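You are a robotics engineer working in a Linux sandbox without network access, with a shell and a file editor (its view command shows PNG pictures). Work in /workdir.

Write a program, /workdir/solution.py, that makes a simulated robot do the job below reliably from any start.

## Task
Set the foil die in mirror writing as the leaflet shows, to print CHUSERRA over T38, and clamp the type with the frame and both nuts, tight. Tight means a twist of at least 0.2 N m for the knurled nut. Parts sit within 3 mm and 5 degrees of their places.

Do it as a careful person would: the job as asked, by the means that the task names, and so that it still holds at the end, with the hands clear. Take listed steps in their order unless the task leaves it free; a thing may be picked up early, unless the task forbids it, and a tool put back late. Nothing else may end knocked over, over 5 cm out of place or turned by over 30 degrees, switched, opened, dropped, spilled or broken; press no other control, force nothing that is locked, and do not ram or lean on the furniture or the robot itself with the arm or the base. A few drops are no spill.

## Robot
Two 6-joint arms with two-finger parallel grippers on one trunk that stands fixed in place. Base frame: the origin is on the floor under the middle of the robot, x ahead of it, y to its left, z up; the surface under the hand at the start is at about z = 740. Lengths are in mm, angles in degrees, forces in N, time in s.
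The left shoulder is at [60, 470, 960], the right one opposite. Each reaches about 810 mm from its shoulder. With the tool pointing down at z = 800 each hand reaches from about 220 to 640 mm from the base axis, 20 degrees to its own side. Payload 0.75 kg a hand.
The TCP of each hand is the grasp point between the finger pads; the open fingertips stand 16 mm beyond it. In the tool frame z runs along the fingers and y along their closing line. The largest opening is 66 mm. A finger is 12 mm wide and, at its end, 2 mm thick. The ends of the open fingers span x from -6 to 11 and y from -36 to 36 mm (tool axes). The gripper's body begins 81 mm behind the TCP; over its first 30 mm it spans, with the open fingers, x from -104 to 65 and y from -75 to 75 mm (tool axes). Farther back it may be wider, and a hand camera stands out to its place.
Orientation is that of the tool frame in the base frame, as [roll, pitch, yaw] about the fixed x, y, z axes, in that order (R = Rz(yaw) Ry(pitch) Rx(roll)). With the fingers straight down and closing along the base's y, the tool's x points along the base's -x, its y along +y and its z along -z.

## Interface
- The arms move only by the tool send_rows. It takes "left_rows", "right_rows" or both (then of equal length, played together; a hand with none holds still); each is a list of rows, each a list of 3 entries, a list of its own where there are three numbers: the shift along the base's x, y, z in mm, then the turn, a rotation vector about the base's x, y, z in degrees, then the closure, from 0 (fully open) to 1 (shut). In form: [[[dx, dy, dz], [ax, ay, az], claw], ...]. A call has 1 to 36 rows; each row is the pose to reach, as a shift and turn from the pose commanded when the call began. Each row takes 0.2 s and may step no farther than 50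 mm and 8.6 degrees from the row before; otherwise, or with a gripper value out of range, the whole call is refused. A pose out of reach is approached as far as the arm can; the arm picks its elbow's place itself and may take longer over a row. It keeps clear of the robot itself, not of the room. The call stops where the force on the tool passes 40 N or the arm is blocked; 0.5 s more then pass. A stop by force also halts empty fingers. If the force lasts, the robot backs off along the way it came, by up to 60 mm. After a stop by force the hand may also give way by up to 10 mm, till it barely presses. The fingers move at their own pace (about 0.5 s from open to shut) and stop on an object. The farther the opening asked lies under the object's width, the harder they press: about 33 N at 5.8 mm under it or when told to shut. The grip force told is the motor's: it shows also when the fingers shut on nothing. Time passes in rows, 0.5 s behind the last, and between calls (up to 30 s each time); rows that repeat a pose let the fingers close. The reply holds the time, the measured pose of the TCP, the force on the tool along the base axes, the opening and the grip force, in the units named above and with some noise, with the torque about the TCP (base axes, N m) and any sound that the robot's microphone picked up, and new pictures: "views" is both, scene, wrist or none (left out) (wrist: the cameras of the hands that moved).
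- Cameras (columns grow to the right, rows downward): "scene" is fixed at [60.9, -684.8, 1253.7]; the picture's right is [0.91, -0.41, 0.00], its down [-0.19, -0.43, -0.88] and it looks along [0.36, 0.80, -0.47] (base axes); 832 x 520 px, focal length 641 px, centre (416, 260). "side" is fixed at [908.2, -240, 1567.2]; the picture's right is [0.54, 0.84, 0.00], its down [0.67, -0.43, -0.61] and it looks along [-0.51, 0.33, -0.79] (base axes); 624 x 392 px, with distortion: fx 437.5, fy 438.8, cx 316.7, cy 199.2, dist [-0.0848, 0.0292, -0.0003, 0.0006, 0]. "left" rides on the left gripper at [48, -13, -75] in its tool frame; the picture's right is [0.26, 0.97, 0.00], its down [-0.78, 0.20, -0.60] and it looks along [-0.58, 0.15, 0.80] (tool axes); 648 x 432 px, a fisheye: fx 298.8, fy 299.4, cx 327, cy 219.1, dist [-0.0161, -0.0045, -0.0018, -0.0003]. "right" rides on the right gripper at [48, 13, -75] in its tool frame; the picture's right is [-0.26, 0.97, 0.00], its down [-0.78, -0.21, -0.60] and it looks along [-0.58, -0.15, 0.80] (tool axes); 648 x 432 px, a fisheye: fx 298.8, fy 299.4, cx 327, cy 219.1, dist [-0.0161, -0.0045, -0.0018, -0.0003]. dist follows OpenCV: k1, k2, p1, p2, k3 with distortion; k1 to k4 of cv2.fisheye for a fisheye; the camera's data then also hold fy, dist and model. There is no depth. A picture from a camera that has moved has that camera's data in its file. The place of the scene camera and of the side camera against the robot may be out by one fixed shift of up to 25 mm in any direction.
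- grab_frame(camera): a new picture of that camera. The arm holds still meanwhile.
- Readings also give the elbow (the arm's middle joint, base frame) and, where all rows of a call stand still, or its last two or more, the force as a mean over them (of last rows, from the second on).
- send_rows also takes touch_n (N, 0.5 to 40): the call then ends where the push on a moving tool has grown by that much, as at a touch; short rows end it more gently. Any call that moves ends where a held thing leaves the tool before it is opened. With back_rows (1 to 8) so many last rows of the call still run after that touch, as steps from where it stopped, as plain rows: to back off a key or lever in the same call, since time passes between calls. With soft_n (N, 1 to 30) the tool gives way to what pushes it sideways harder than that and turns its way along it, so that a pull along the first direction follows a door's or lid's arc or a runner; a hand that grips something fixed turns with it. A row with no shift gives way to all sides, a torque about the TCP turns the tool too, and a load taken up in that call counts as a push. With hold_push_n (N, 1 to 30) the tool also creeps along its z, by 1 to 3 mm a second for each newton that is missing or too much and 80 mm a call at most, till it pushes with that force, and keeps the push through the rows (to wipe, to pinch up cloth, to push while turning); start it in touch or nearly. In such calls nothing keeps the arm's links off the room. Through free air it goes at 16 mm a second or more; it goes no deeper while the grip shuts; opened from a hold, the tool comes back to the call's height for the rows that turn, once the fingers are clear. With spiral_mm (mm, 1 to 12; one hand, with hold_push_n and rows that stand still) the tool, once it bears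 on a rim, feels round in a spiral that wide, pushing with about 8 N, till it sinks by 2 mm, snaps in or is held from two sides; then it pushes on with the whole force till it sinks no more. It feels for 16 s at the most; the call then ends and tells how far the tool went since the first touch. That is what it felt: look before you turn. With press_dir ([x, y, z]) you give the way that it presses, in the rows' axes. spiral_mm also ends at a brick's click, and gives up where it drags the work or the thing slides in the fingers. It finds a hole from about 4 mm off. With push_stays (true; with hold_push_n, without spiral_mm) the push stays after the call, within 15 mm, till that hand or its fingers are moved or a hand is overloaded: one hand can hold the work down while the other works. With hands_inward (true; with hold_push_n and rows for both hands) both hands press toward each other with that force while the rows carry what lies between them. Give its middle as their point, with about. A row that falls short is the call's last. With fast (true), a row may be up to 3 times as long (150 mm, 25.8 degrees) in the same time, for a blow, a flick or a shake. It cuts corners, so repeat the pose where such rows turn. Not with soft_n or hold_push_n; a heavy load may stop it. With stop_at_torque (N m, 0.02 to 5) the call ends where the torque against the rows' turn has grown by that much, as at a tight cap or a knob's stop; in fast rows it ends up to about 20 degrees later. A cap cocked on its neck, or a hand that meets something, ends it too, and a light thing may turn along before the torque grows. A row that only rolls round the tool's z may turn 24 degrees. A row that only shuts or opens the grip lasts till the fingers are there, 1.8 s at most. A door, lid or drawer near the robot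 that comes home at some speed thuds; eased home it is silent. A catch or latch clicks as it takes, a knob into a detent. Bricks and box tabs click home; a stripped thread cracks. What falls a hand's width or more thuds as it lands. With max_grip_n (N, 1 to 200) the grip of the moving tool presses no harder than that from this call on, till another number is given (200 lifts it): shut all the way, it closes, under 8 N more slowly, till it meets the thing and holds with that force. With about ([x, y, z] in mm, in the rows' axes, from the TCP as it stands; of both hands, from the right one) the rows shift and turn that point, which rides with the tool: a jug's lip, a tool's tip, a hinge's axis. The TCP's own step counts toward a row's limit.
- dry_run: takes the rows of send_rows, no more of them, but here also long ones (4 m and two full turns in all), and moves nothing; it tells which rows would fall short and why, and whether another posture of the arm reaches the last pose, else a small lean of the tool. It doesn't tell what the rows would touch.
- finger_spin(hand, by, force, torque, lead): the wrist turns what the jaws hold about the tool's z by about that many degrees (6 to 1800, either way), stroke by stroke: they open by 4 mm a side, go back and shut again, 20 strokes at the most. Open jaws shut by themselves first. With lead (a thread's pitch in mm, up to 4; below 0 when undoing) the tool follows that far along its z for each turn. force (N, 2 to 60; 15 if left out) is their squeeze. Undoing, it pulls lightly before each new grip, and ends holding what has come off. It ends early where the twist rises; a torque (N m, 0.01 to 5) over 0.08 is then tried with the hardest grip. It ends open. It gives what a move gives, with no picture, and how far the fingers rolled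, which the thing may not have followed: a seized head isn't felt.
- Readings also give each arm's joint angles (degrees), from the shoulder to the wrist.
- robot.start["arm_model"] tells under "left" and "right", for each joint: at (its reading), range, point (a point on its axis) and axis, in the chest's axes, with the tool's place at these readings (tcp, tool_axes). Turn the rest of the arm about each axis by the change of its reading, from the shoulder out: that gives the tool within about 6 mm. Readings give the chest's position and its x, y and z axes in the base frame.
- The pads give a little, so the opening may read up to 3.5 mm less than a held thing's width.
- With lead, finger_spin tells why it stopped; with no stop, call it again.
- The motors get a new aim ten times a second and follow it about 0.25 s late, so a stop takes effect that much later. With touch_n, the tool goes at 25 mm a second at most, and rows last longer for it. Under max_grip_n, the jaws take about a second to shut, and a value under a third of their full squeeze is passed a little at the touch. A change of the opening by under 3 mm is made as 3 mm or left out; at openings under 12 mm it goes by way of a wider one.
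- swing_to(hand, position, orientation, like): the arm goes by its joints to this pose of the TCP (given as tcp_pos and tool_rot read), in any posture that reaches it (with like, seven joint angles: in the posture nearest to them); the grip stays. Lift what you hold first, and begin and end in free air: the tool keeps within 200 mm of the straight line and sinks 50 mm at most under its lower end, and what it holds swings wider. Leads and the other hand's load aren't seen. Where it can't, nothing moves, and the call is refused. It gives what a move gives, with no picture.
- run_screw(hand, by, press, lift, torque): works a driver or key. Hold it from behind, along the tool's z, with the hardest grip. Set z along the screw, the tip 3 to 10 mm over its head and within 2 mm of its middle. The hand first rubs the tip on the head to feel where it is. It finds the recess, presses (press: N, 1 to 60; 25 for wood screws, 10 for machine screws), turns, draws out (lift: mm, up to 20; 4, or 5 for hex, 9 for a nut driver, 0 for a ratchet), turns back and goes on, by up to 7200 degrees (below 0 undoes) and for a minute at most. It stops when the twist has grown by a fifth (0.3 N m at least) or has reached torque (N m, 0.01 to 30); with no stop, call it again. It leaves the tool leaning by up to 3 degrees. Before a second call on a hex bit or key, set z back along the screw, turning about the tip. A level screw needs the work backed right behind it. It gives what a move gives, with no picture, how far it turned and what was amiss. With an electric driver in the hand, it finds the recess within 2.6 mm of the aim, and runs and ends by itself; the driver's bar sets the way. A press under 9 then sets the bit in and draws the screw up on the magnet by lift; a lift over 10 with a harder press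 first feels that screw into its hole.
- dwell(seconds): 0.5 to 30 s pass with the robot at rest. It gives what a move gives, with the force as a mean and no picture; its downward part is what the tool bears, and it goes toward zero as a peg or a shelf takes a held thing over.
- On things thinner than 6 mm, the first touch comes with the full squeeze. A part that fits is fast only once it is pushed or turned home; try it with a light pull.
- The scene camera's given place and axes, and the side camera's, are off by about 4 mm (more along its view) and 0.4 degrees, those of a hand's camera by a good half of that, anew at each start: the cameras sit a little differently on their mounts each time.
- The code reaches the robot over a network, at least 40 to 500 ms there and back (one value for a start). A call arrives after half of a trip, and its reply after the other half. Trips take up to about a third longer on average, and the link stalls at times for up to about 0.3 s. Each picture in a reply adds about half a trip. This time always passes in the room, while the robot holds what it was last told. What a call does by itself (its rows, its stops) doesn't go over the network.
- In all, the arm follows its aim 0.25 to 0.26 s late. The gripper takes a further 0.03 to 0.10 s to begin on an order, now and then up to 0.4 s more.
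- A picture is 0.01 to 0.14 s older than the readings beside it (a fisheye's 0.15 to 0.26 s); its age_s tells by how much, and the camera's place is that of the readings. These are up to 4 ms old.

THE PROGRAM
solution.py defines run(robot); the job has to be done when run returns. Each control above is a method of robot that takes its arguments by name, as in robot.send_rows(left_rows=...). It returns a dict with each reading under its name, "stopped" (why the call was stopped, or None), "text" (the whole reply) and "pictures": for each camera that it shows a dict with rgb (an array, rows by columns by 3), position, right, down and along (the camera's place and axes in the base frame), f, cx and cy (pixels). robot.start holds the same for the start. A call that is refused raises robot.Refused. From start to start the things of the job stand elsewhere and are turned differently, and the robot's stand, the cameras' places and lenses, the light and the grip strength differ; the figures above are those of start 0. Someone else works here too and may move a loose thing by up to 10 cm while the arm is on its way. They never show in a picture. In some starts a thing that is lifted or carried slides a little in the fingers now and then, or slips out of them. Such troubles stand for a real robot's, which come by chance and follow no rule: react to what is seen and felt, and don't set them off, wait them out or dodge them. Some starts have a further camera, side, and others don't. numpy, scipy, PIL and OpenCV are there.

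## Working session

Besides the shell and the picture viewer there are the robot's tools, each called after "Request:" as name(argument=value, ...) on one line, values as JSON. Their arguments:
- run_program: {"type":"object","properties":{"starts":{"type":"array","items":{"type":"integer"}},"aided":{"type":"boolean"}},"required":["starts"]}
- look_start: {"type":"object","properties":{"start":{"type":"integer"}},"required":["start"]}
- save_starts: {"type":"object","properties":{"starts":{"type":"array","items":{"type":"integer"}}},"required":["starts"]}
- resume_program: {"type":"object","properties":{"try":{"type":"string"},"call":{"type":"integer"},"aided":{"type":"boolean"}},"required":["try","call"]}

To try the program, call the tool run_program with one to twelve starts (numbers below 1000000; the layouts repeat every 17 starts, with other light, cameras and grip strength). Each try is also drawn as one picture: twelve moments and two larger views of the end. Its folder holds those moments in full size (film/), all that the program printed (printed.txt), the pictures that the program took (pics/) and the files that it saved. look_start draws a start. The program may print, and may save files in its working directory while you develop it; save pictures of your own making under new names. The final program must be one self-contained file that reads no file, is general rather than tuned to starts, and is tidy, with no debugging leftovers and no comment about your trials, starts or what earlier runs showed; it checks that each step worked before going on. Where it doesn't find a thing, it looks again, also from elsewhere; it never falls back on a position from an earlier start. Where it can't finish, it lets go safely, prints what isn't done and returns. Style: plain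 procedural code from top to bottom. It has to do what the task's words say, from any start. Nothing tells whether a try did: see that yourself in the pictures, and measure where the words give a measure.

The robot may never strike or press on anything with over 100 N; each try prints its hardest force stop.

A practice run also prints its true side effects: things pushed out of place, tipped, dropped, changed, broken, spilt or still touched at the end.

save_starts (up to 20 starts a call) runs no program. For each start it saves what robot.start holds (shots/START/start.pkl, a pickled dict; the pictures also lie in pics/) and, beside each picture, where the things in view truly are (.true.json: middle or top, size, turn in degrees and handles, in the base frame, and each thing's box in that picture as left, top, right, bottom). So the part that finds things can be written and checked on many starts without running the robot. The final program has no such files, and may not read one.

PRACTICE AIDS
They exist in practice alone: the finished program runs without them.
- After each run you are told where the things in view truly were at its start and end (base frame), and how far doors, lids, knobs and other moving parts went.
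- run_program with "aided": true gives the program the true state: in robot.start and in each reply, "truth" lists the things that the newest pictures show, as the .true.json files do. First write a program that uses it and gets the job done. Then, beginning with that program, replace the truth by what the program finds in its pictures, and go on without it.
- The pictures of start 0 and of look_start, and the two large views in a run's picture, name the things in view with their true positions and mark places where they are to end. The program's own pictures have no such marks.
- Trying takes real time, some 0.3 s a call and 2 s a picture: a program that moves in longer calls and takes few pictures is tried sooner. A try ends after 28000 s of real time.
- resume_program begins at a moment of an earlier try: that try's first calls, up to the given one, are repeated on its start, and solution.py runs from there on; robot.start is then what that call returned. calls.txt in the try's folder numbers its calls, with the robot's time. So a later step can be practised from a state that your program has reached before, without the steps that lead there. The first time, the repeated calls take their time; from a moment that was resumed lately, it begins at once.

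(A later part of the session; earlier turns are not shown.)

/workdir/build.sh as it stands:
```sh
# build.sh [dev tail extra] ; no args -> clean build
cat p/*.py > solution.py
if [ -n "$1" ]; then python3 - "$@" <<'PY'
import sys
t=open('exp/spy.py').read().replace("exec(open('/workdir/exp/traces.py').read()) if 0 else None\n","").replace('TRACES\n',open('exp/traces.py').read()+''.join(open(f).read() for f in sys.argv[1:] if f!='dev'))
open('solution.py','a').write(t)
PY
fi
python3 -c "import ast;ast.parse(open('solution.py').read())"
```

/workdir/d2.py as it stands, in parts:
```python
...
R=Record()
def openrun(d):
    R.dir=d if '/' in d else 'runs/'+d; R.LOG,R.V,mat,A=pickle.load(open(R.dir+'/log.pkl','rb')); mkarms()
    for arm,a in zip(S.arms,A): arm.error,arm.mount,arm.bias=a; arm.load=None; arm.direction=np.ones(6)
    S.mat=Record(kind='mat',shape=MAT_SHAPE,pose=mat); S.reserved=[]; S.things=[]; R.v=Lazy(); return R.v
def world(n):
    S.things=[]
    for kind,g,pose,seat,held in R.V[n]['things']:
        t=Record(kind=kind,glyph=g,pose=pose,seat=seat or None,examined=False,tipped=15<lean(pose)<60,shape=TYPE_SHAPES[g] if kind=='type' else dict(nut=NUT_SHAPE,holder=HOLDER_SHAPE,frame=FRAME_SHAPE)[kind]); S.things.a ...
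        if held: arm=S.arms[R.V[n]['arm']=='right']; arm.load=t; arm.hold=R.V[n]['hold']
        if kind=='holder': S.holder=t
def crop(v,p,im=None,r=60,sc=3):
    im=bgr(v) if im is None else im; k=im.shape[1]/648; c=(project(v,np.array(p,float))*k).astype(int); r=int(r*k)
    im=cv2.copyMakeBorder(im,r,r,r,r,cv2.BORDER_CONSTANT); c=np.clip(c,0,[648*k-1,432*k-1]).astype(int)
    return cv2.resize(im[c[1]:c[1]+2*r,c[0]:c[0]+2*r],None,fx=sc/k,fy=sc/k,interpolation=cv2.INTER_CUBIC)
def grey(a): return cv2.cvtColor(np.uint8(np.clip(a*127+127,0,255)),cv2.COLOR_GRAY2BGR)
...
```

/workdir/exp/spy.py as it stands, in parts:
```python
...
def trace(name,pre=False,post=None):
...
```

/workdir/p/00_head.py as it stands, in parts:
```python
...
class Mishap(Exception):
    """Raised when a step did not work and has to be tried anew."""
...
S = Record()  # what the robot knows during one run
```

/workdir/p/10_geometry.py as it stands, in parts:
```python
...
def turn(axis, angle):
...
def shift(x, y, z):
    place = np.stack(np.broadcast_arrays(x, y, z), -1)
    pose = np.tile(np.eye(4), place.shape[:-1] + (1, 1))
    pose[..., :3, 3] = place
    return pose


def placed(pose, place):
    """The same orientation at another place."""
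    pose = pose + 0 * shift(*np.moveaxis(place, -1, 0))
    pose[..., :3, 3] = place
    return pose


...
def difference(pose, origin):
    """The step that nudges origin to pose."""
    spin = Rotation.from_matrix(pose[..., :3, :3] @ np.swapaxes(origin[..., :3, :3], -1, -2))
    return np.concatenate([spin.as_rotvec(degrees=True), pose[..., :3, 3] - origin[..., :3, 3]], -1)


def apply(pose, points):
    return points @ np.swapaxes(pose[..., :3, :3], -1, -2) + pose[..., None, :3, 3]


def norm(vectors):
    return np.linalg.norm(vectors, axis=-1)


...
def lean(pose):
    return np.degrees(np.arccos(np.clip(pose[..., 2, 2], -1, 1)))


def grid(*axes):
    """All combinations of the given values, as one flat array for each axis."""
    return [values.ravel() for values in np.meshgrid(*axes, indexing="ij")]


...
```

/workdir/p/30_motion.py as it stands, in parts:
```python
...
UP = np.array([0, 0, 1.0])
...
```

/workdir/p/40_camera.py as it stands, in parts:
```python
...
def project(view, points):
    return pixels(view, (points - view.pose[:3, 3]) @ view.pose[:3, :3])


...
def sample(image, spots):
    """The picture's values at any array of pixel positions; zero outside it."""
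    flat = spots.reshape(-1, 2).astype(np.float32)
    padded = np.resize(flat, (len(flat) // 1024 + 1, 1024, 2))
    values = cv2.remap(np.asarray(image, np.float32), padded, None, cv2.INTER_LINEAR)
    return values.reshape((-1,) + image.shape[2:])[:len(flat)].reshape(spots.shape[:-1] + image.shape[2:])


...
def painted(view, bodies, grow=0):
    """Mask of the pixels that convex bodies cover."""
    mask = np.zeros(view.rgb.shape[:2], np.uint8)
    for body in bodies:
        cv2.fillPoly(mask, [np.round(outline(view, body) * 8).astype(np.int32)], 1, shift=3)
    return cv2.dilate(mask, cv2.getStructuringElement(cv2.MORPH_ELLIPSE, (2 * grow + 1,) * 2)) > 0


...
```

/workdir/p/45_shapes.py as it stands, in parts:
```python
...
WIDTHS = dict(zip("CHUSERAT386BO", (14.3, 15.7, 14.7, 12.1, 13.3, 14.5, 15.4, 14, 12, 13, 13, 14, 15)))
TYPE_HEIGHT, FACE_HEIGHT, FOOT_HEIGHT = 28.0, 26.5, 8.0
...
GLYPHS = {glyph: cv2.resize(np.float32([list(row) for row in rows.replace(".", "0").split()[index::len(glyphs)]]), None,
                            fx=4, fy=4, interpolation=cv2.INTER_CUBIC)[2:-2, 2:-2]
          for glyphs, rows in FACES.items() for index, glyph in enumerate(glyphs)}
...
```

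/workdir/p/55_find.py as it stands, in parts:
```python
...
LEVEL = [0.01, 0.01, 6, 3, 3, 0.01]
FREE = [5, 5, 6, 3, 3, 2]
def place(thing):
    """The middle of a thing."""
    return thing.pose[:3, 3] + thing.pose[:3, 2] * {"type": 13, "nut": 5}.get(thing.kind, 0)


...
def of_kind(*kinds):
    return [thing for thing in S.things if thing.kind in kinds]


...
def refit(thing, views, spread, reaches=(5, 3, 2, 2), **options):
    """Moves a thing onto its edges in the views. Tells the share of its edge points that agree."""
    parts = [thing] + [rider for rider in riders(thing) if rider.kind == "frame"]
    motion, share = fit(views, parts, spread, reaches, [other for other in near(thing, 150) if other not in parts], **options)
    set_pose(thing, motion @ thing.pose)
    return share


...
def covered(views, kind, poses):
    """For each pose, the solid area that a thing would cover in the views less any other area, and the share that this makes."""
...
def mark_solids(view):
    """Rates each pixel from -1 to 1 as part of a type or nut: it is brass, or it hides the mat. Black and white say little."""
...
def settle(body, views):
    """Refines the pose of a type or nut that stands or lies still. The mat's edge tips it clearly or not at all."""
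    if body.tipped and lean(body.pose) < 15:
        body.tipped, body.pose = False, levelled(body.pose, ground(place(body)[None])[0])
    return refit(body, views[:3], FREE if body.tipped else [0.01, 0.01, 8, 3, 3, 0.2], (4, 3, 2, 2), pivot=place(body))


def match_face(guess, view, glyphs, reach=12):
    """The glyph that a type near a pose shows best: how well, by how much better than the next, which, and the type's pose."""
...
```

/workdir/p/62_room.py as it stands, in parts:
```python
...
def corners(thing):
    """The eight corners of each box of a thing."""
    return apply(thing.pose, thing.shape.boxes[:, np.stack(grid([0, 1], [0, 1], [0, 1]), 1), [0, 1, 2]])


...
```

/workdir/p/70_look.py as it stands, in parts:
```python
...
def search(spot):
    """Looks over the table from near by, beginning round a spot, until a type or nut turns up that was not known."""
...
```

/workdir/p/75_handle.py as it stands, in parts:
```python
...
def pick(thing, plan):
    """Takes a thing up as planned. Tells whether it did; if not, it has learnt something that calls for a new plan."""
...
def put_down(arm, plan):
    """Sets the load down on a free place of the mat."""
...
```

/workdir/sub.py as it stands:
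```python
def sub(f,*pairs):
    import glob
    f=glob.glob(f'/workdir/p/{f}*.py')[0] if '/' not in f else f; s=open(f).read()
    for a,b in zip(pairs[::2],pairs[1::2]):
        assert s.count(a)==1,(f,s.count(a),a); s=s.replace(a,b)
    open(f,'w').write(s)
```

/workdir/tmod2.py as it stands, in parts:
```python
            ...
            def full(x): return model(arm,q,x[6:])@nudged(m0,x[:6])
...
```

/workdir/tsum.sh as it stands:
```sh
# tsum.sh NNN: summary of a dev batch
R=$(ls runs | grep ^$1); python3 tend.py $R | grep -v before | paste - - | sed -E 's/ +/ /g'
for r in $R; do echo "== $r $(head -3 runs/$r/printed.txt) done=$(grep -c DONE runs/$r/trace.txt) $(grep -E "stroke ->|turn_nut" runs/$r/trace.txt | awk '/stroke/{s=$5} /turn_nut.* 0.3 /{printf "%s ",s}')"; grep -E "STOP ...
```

```bash
cd /workdir; n=$(grep -n "setting type U" runs/030_start40/trace.txt | head -1 | cut -d: -f1); tail -n +$n runs/030_start40/trace.txt | sed -E 's/ +/ /g' | cut -c1-170 | head -40
```

```text
 177 577 ===== setting type U
 177 577 advance <U [ 464.8 -327.8 762.1] yaw 145.9 lean 0 |U d[-0.2 0.2 0.1] yaw 146 tilt 0> seat type U
 177 577 plan_move -> plan(right w16.0 j26.0 th20 tw0 SEAT) 
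 179 587 still_there -> False v57 <U [ 464.8 -327.8 762.1] yaw 145.9 lean 0 |U d[-0.2 0.2 0.1] yaw 146 tilt 0> 
 179 587 find_again <U [ 464.8 -327.8 762.1] yaw 145.9 lean 0 |U d[-0.2 0.2 0.1] yaw 146 tilt 0>
 179 587 examine [ 464.8 -327.8 761.1]
 182 601 find_bodies -> [v58 v59 v60][<U [ 466.2 -326.8 761.9] yaw 142.8 lean 0 |U d[ 1.2 1.2 -0.1] yaw 146 tilt 0>] 
 182 601 pick -> False width 26.0 (17s)
 182 601 advance <U [ 466.2 -326.8 761.9] yaw 142.8 lean 0 |U d[ 1.2 1.2 -0.1] yaw 146 tilt 0> seat type U
 182 601 plan_move -> plan(right w16.0 j26.0 th20 tw0 SEAT) 
 184 612 still_there -> False v61 <U [ 466.2 -326.8 761.9] yaw 142.8 lean 0 |U d[ 1.2 1.2 -0.1] yaw 146 tilt 0> 
 184 612 find_again <U [ 466.2 -326.8 761.9] yaw 142.8 lean 0 |U d[ 1.2 1.2 -0.1] yaw 146 tilt 0>
 184 612 examine [ 466.2 -326.8 760.9]
 187 627 find_bodies -> [v62 v63 v64][<U [ 465.2 -328.1 762.1] yaw 146.0 lean 0 |U d[ 0.2 -0.1 0.1] yaw 146 tilt 0>] 
 187 627 pick -> False width 26.0 (20s)
 187 627 advance <U [ 465.2 -328.1 762.1] yaw 146.0 lean 0 |U d[ 0.2 -0.1 0.1] yaw 146 tilt 0> seat type U
 187 627 plan_move -> plan(right w16.0 j26.0 th20 tw0 SEAT) 
 189 638 still_there -> False v65 <U [ 465.2 -328.1 762.1] yaw 146.0 lean 0 |U d[ 0.2 -0.1 0.1] yaw 146 tilt 0> 
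 189 638 find_again <U [ 465.2 -328.1 762.1] yaw 146.0 lean 0 |U d[ 0.2 -0.1 0.1] yaw 146 tilt 0>
 189 638 examine [ 465.2 -328.1 761.1]
 192 652 find_bodies -> [v66 v67 v68][<U [ 465. -327.9 762. ] yaw 146.0 lean 0 |U d[0. 0.1 0. ] yaw 146 tilt 0>] 
 192 652 pick -> False width 26.0 (19s)
 192 652 advance <U [ 465. -327.9 762. ] yaw 146.0 lean 0 |U d[0. 0.1 0. ] yaw 146 tilt 0> seat type U
 192 652 plan_move -> plan(right w16.0 j26.0 th20 tw0 SEAT) 
 194 664 still_there -> False v69 <U [ 465. -327.9 762. ] yaw 146.0 lean 0 |U d[0. 0.1 0. ] yaw 146 tilt 0> 
 194 664 find_again <U [ 465. -327.9 762. ] yaw 146.0 lean 0 |U d[0. 0.1 0. ] yaw 146 tilt 0>
 194 664 examine [ 465. -327.9 761. ]
 197 678 find_bodies -> [v70 v71 v72][<U [ 465.2 -327.7 761.9] yaw 146.3 lean 0 |U d[ 0.2 0.3 -0.1] yaw 146 tilt 0>] 
 197 678 pick -> False width 26.0 (18s)
 197 678 advance <U [ 465.2 -327.7 761.9] yaw 146.3 lean 0 |U d[ 0.2 0.3 -0.1] yaw 146 tilt 0> seat type U
 197 678 plan_move -> plan(right w16.0 j26.0 th20 tw0 SEAT) 
 199 689 still_there -> False v73 <U [ 465.2 -327.7 761.9] yaw 146.3 lean 0 |U d[ 0.2 0.3 -0.1] yaw 146 tilt 0> 
 199 689 find_again <U [ 465.2 -327.7 761.9] yaw 146.3 lean 0 |U d[ 0.2 0.3 -0.1] yaw 146 tilt 0>
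 199 689 examine [ 465.2 -327.7 760.9]
 202 703 find_bodies -> [v74 v75 v76][<U [ 465.1 -327.9 762.1] yaw 146.2 lean 0 |U d[0.1 0.1 0.1] yaw 146 tilt 0>] 
 202 703 pick -> False width 26.0 (18s)
 202 703 advance <U [ 465.1 -327.9 762.1] yaw 146.2 lean 0 |U d[0.1 0.1 0.1] yaw 146 tilt 0> seat type U
 202 703 plan_move -> plan(right w16.0 j26.0 th20 tw0 SEAT) 
 204 715 still_there -> False v77 <U [ 465.1 -327.9 762.1] yaw 146.2 lean 0 |U d[0.1 0.1 0.1] yaw 146 tilt 0> 
 204 715 find_again <U [ 465.1 -327.9 762.1] yaw 146.2 lean 0 |U d[0.1 0.1 0.1] yaw 146 tilt 0>
```

```bash
cd /workdir; cat > t.py <<'EOF'
from d2 import *
v=openrun('030_start40'); ims=[]
for n in (57,58,59,60,65):
    world(n if n in(57,65) else 57); U=[t for t in S.things if t.glyph=='U'][0]
    sc,lead,g,p=match_face(U.pose,v[n],WIDTHS); print(n,sc,lead,g,match_face(U.pose,v[n],['U'])[0])
    ims.append(crop(v[n],place(U)+14*UP,r=45,sc=3))
cv2.imwrite('v/a.png',np.hstack(ims))
EOF
python3 t.py
```

```text
57 0.8034009337425232 0.02055281400680542 T 0.7828481197357178
58 0.9770098328590393 0.15191489458084106 U 0.9770098328590393
59 0.9361323714256287 0.09523743391036987 U 0.9361323714256287
60 0.9646362066268921 0.14828330278396606 U 0.9646362066268921
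65 0.8105553984642029 0.0321689248085022 T 0.7783864736557007
```

View /workdir/v/a.png

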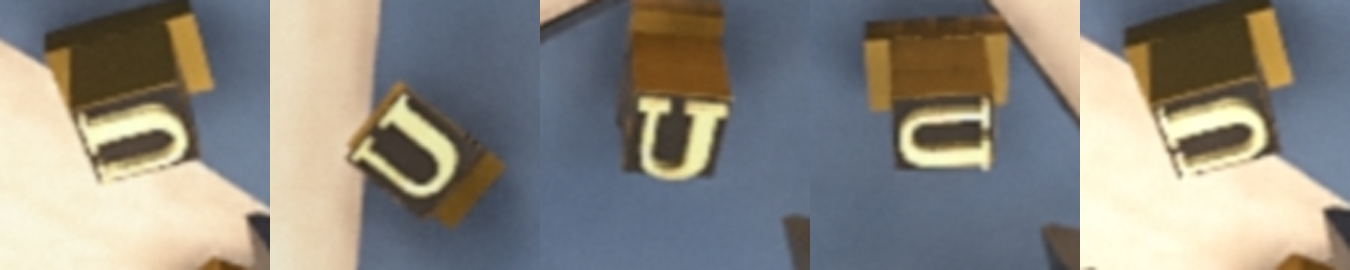

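```bash
cd /workdir; cat > tface.py <<'EOF'
from d2 import *
import re,sys
def mf(guess, view, glyphs, mode, reach=12):
    x, y = np.meshgrid(np.arange(0.125 - reach, reach, 0.25), -np.arange(0.125 - reach, reach, 0.25))
    scores = {}
    for yaw in (-8, -4, -2, 0, 2, 4, 8):
        pose = guess @ turn(Z, yaw)
        points = apply(pose, np.dstack([x, y, np.full(x.shape, TYPE_HEIGHT)]))
        face = sample(view.rgb, project(view, points))[..., :2].mean(2)
        if mode: face = cv2.morphologyEx(face, cv2.MORPH_TOPHAT, cv2.getStructuringElement(cv2.MORPH_ELLIPSE, (mode, mode)))
        for glyph in glyphs:
            for flip in (0, 2):
                scores[glyph]=max(scores.get(glyph,-1),cv2.matchTemplate(face, np.rot90(GLYPHS[glyph], flip).copy(), cv2.TM_CCOEFF_NORMED).max())
    return scores
rows=[]
for run in sorted(glob.glob('runs/030_*')+glob.glob('runs/029_*')):
    v=openrun(run); seen=0
    for l in open(run+'/trace.txt'):
        m=re.search(r'still_there -> (\w+) v(\d+) <(\w) \[([^\]]*)\] yaw (\S+) lean (\d+) \|(\w) ',l)
        if not m or int(m[6])>40: continue
        if m[1]=='False':
            seen+=1
            if seen>2: continue
        n=int(m[2]); c=np.array(m[4].split(),float)
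        world(min(n+1,len(R.V)-1)); T=[t for t in S.things if t.kind=='type' and norm(place(t)-c)<4 and lean(t.pose)<40]
        if not T: world(n); T=[t for t in S.things if t.kind=='type' and norm(place(t)-c)<6 and lean(t.pose)<40]
        if not T: continue
        out=[]
        for mode in (0,21,25,31):
            s=mf(T[0].pose,v[n],WIDTHS,mode); own=s.pop(m[7]); o=max(s,key=s.get); out+=[own,own-s[o]]
        rows.append((run[5:],n,m[7],o,np.array(out))); v.pop(n)
A=np.array([r[4] for r in rows]); print(len(A)); np.set_printoptions(precision=3)
for p in (0,1,5,50): print(p,np.percentile(A,p,axis=0))
for r in sorted(rows,key=lambda r:min(r[4][1],r[4][5]))[:12]: print(*r)
EOF
time python3 tface.py
```

```text
405
0 [ 0.734 -0.032  0.6   -0.134  0.632 -0.094  0.648 -0.094]
1 [ 0.792  0.048  0.752 -0.038  0.733  0.005  0.738  0.017]
5 [0.894 0.079 0.859 0.074 0.866 0.076 0.875 0.075]
50 [0.97  0.217 0.966 0.216 0.967 0.215 0.968 0.213]
030_start48 39 H E [ 0.803  0.042  0.767 -0.055  0.709 -0.094  0.695 -0.094]
030_start50 50 R 3 [ 0.827  0.184  0.645 -0.079  0.632 -0.089  0.648 -0.067]
030_start40 50 H T [ 0.734  0.074  0.6   -0.134  0.689 -0.046  0.706  0.009]
029_start21 41 U T [ 0.791  0.092  0.732 -0.041  0.733 -0.04   0.747 -0.024]
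030_start40 61 U T [ 0.777 -0.032  0.815  0.04   0.785  0.028  0.785  0.026]
030_start40 57 U T [ 0.783 -0.021  0.838  0.051  0.814  0.038  0.815  0.037]
029_start31 39 H E [0.837 0.09  0.825 0.054 0.782 0.004 0.781 0.016]
029_start27 50 R 3 [0.832 0.212 0.75  0.081 0.72  0.03  0.722 0.031]
029_start21 90 8 B [0.91  0.047 0.898 0.067 0.888 0.068 0.891 0.069]
030_start43 123 8 B [0.96  0.048 0.951 0.056 0.951 0.056 0.951 0.057]
029_start21 92 8 B [0.959 0.052 0.954 0.061 0.944 0.058 0.944 0.058]
030_start43 125 8 B [0.942 0.058 0.94  0.068 0.936 0.068 0.937 0.068]
real	3m20.127s
user	3m8.086s
sys	0m2.517s
```

```bash
cd /workdir; grep -c "S.vain" p/*.py | grep -v ":0"; python3 - <<'EOF'
from sub import sub
sub('75','''        if score < 0.7 or glyph != thing.glyph:
''','''        if score < 0.86:
            score, _, glyph, pose = match_face(thing.pose, view, [thing.glyph])
        if score < 0.7 or glyph != thing.glyph:
''',
'''    """Brings a thing's pose up to date from a close view. Tells whether the view shows it."""''',
'''    """Brings a thing's pose up to date from a close view. Tells whether the view shows it, and not clearly another type."""''')
sub('65','''    pick, extra = picks.min(0), np.tile(extra, 2)
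''','''    pick, extra = picks.min(0) + np.tile(weariness(thing.pose @ grips), 2), np.tile(extra, 2)
''',
'''def plan_move(thing''','''def weariness(tools):
    """The cost of coming at a thing once more in a way that has been tried in vain more than once."""
    tries = sum((norm(difference(tools, tool)) < 25 for tool in S.vain), np.zeros(len(tools)))
    return 2 * np.maximum(tries - 1, 0)


def plan_move(thing''')
sub('90','''    elif pick(thing, plan):
        if not plan.seat:
            put_down(plan.arm, plan)
        elif not any(seat.put(plan.arm, seat, attempt) for attempt in range(4)):
            raise Mishap("the part does not go in")
''','''    elif not pick(thing, plan):
        S.vain.append(thing.pose @ plan.grip)
    elif not plan.seat:
        put_down(plan.arm, plan)
    elif not any(seat.put(plan.arm, seat, attempt) for attempt in range(4)):
        raise Mishap("the part does not go in")
''',
'S.things, S.reserved, S.lined_up, S.surveys = [], [], False, 0','S.things, S.reserved, S.vain, S.lined_up, S.surveys = [], [], [], False, 0')
EOF
sed -i 's/S.reserved=\[\]; S.things/S.reserved=[]; S.vain=[]; S.things/' d2.py
bash build.sh dev
cat runs/02[79]*/trace.txt runs/030*/trace.txt | grep see_holder | grep -oE "s[01]\.[0-9]+$" | sort | uniq -c | head -24 | paste -s
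echo; cat runs/02[79]*/trace.txt runs/030*/trace.txt | grep -E "still_there -> False" | grep -v "<U \[ 46" | sed -E 's/ +/ /g' | cut -c1-140
```

```text
      4 s0.58	      1 s0.60	      1 s0.61	      3 s0.64	      4 s0.65	      2 s0.66	      3 s0.67	      3 s0.68	      7 s0.69	      7 s0.70	      3 s0.71	     12 s0.72	     17 s0.73	     22 s0.74	     26 s0.75	     25 s0.76	     27 s0.77	     45 s0.78	     44 s0.79	     56 s0.80	     57 s0.81	     57 s0.82	     68 s0.83	     62 s0.84

 269 899 still_there -> False v84 <R [398.1 -67.7 762. ] yaw -89.9 lean 0> 
 178 572 still_there -> False v57 <U [466.3 134.9 762. ] yaw 31.6 lean 0> 
 638 2178 still_there -> False v162 <nut [ 563.2 -121.4 753.1] yaw -6.8 lean 0> 
 609 2219 still_there -> False v174 <nut [485.4 61.7 753.1] yaw -60.2 lean 0 |nut d[0.4 0.7 0.1] yaw 82 tilt 0> 
 613 2243 still_there -> False v178 <nut [485.2 62. 752.8] yaw 1.7 lean 0 |nut d[ 0.2 1. -0.2] yaw 82 tilt 0> 
 617 2268 still_there -> False v182 <nut [485.6 61.6 753. ] yaw -10.4 lean 0 |nut d[ 0.6 0.6 -0. ] yaw 82 tilt 0> 
 621 2293 still_there -> False v186 <nut [485.6 61.6 753. ] yaw -15.9 lean 0 |nut d[0.6 0.6 0. ] yaw 82 tilt 0> 
 625 2318 still_there -> False v190 <nut [485.5 61.7 753. ] yaw 7.0 lean 0 |nut d[ 0.5 0.7 -0. ] yaw 82 tilt 0> 
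 629 2342 still_there -> False v194 <nut [485.8 61.5 753. ] yaw -9.5 lean 0 |nut d[0.8 0.5 0. ] yaw 82 tilt 0> 
 633 2366 still_there -> False v198 <nut [485.4 61.9 752.9] yaw 2.4 lean 0 |nut d[ 0.4 0.9 -0.1] yaw 82 tilt 0> 
 693 2391 still_there -> False v186 <nut [581.8 -88.5 753. ] yaw -2.7 lean 0> 
 419 1464 still_there -> False v120 <nut [ 314.6 -198.1 753. ] yaw 2.0 lean 0> 
 446 1638 still_there -> False v135 <nut [268.2 91.3 753. ] yaw 5.5 lean 34 |nut d[-1.8 -0.7 1. ] yaw -93 tilt 35> 
 461 1704 still_there -> False v141 <nut [346.6 168.5 753.1] yaw -0.6 lean 0 |nut d[-0.4 0.5 0.1] yaw -114 tilt 0> 
```

```bash
cd /workdir; grep -E "still_there -> False v[0-9]+ <nut.*\|nut" runs/02[79]*/trace.txt runs/030*/trace.txt | cut -d: -f1 | uniq -c; cat > t.py <<'EOF'
from d2 import *
import re
ims=[];ims2=[]
for f in sorted(glob.glob('runs/029*/trace.txt')+glob.glob('runs/030*/trace.txt')+glob.glob('runs/027*/trace.txt')):
    L=[m for l in open(f) for m in [re.search(r'still_there -> False v(\d+) <nut \[([^\]]*)\].*\|nut',l)] if m][:2]
    if L: v=openrun(os.path.dirname(f))
    for m in L:
        n=int(m[1]); world(n); c=np.array(m[2].split(),float); T=min(of_kind('nut'),key=lambda t:norm(place(t)-c)); T.pose=placed(T.pose,c-5*T.pose[:3,2])
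        mark_solids(v[n]); print(f,n,covered([v[n]],'nut',T.pose[None])[1],lean(T.pose))
        ims.append(crop(v[n],c,r=55,sc=2.5)); ims2.append(crop(v[n],c,grey(np.float32(v[n].solid)),r=55,sc=2.5))
cv2.imwrite('v/a.png',np.vstack([np.hstack(ims),np.hstack(ims2)]))
EOF
python3 t.py
```

```text
      7 runs/030_start45/trace.txt
      2 runs/030_start49/trace.txt
runs/030_start45/trace.txt 174 [0.4] 7.648782699021904e-05
runs/030_start45/trace.txt 178 [0.17] 2.247550002225511e-05
runs/030_start49/trace.txt 135 [0.31] 34.18150162265807
runs/030_start49/trace.txt 141 [-0.63] 0.0
```

View /workdir/v/a.png

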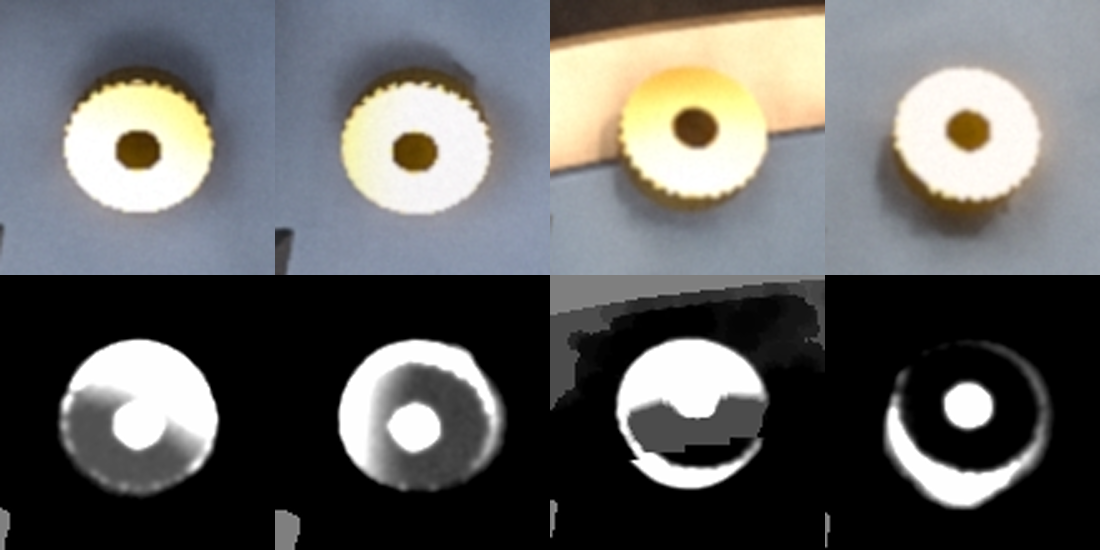

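```bash
cd /workdir; cat > t.py <<'EOF'
from d2 import *
for run in sorted(glob.glob('runs/029_*')+glob.glob('runs/030_*')+glob.glob('runs/027_*')):
    v=openrun(run); out=[]
    for n in range(32,min(len(R.V),150),5):
        world(n); w=v[n]; x,y=grid(np.arange(-105,106,6),np.arange(-305,306,6)); P=apply(S.mat.pose,np.c_[x,y,0*x])
        cover=painted(w,[b for t in S.things for b in corners(t)],12); sp=project(w,P)
        ok=(sample(w.clear&~cover,sp)>.99)&(norm(P-w.pose[:3,3])<260)
        if ok.sum()>50: out.append(np.percentile(sample(w.bright,sp)[ok],95))
        v.pop(n)
    print(run[5:],np.round(np.percentile(out,[50,90,100])),end=' | ')
EOF
python3 t.py
```

```text
027_start17 [110. 122. 127.] | 027_start18 [134. 158. 179.] | 027_start19 [148. 183. 192.] | 027_start20 [138. 156. 172.] | 027_start21 [127. 139. 144.] | 027_start22 [126. 142. 150.] | 027_start23 [133. 139. 148.] | 027_start25 [139. 158. 171.] | 027_start26 [161. 181. 202.] | 027_start28 [138. 155. 159.] | 027_start32 [145. 180. 186.] | 027_start33 [ 97. 110. 139.] | 029_start17 [105. 127. 134.] | 029_start21 [120. 134. 215.] | 029_start24 [126. 144. 218.] | 029_start27 [108. 112. 126.] | 029_start28 [138. 151. 161.] | 029_start29 [123. 134. 152.] | 029_start30 [129. 143. 207.] | 029_start31 [104. 112. 226.] | 029_start35 [111. 131. 138.] | 029_start36 [124. 138. 149.] | 029_start37 [102. 121. 126.] | 029_start39 [143. 160. 168.] | 030_start40 [140. 148. 161.] | 030_start41 [121. 130. 133.] | 030_start42 [148. 180. 254.] | 030_start43 [132. 144. 243.] | 030_start44 [138. 158. 166.] | 030_start45 [154. 174. 182.] | 030_start46 [142. 151. 153.] | 030_start47 [131. 159. 169.] | 030_start48 [129. 147. 154.] | 030_start49 [154. 172. 180.] | 030_start50 [116. 135. 254.] | 030_start51 [184. 211. 234.]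 | 
```

```bash
cd /workdir; cat > t.py <<'EOF'
from d2 import *
import re
res={'True':[], 'False':[]}
for f in sorted(glob.glob('runs/029*/trace.txt')+glob.glob('runs/030*/trace.txt')):
    L=[m for l in open(f) for m in [re.search(r'still_there -> (\w+) v(\d+) <(\w+) \[([^\]]*)\] yaw \S+ lean (\d+)( \|)?',l)] if m and (m[3] in('nut','type') or int(m[5])>45)]
    if L: v=openrun(os.path.dirname(f))
    for m in L:
        n=int(m[2]); world(min(n+(m[1]=='True'),len(R.V)-1)); c=np.array(m[4].split(),float); T=min(of_kind('nut','type'),key=lambda t:norm(place(t)-c))
        if norm(place(T)-c)>6: continue
        if T.kind=='nut': refit(T,[v[n]],FREE if T.tipped else LEVEL,(10,7,5))
        s=settle(T,[v[n]]); p=T.pose
        T.pose=shift(35,20,0)@p
        if T.kind=='nut': refit(T,[v[n]],LEVEL,(10,7,5))
        s2=settle(T,[v[n]]); res[m[1]].append((s,s2))
        if m[1]=='False': print(f[5:16],n,m[3],bool(m[6]),round(float(s),2))
        v.pop(n)
A=np.array(res['True']); print(len(A),np.percentile(A,[0,5,50,95,100],axis=0).T)
EOF
python3 t.py
```

```text
029_start36 162 nut False 0.0
030_start45 174 nut True 0.98
030_start45 178 nut True 0.93
030_start45 182 nut True 0.96
030_start45 186 nut True 0.94
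030_start45 190 nut True 0.98
030_start45 194 nut True 0.96
030_start45 198 nut True 0.91
030_start46 186 nut False 0.12
030_start47 120 nut False 0.0
030_start49 135 nut True 0.98
030_start49 141 nut True 0.85
138 [[0.46 0.73 0.9  1.   1.  ]
 [0.   0.   0.07 0.23 0.38]]
```

```bash
cd /workdir; python3 - <<'EOF'
from sub import sub
sub('75','''    settle(thing, [view])
    mark_solids(view)
    return covered([view], thing.kind, thing.pose[None])[1][0] > 0.4
''','''    mark_solids(view)
    return settle(thing, [view]) > 0.75 or covered([view], thing.kind, thing.pose[None])[1][0] > 0.4
''')
EOF
bash build.sh dev; sed -i 's/ | grep -v before | paste - - | sed -E .*$/ | grep -v before | sed -E "s, +, ,g"/' tsum.sh; head -2 tsum.sh
```

```text
# tsum.sh NNN: summary of a dev batch
R=$(ls runs | grep ^$1); python3 tend.py $R | grep -v before | sed -E "s, +, ,g"
```

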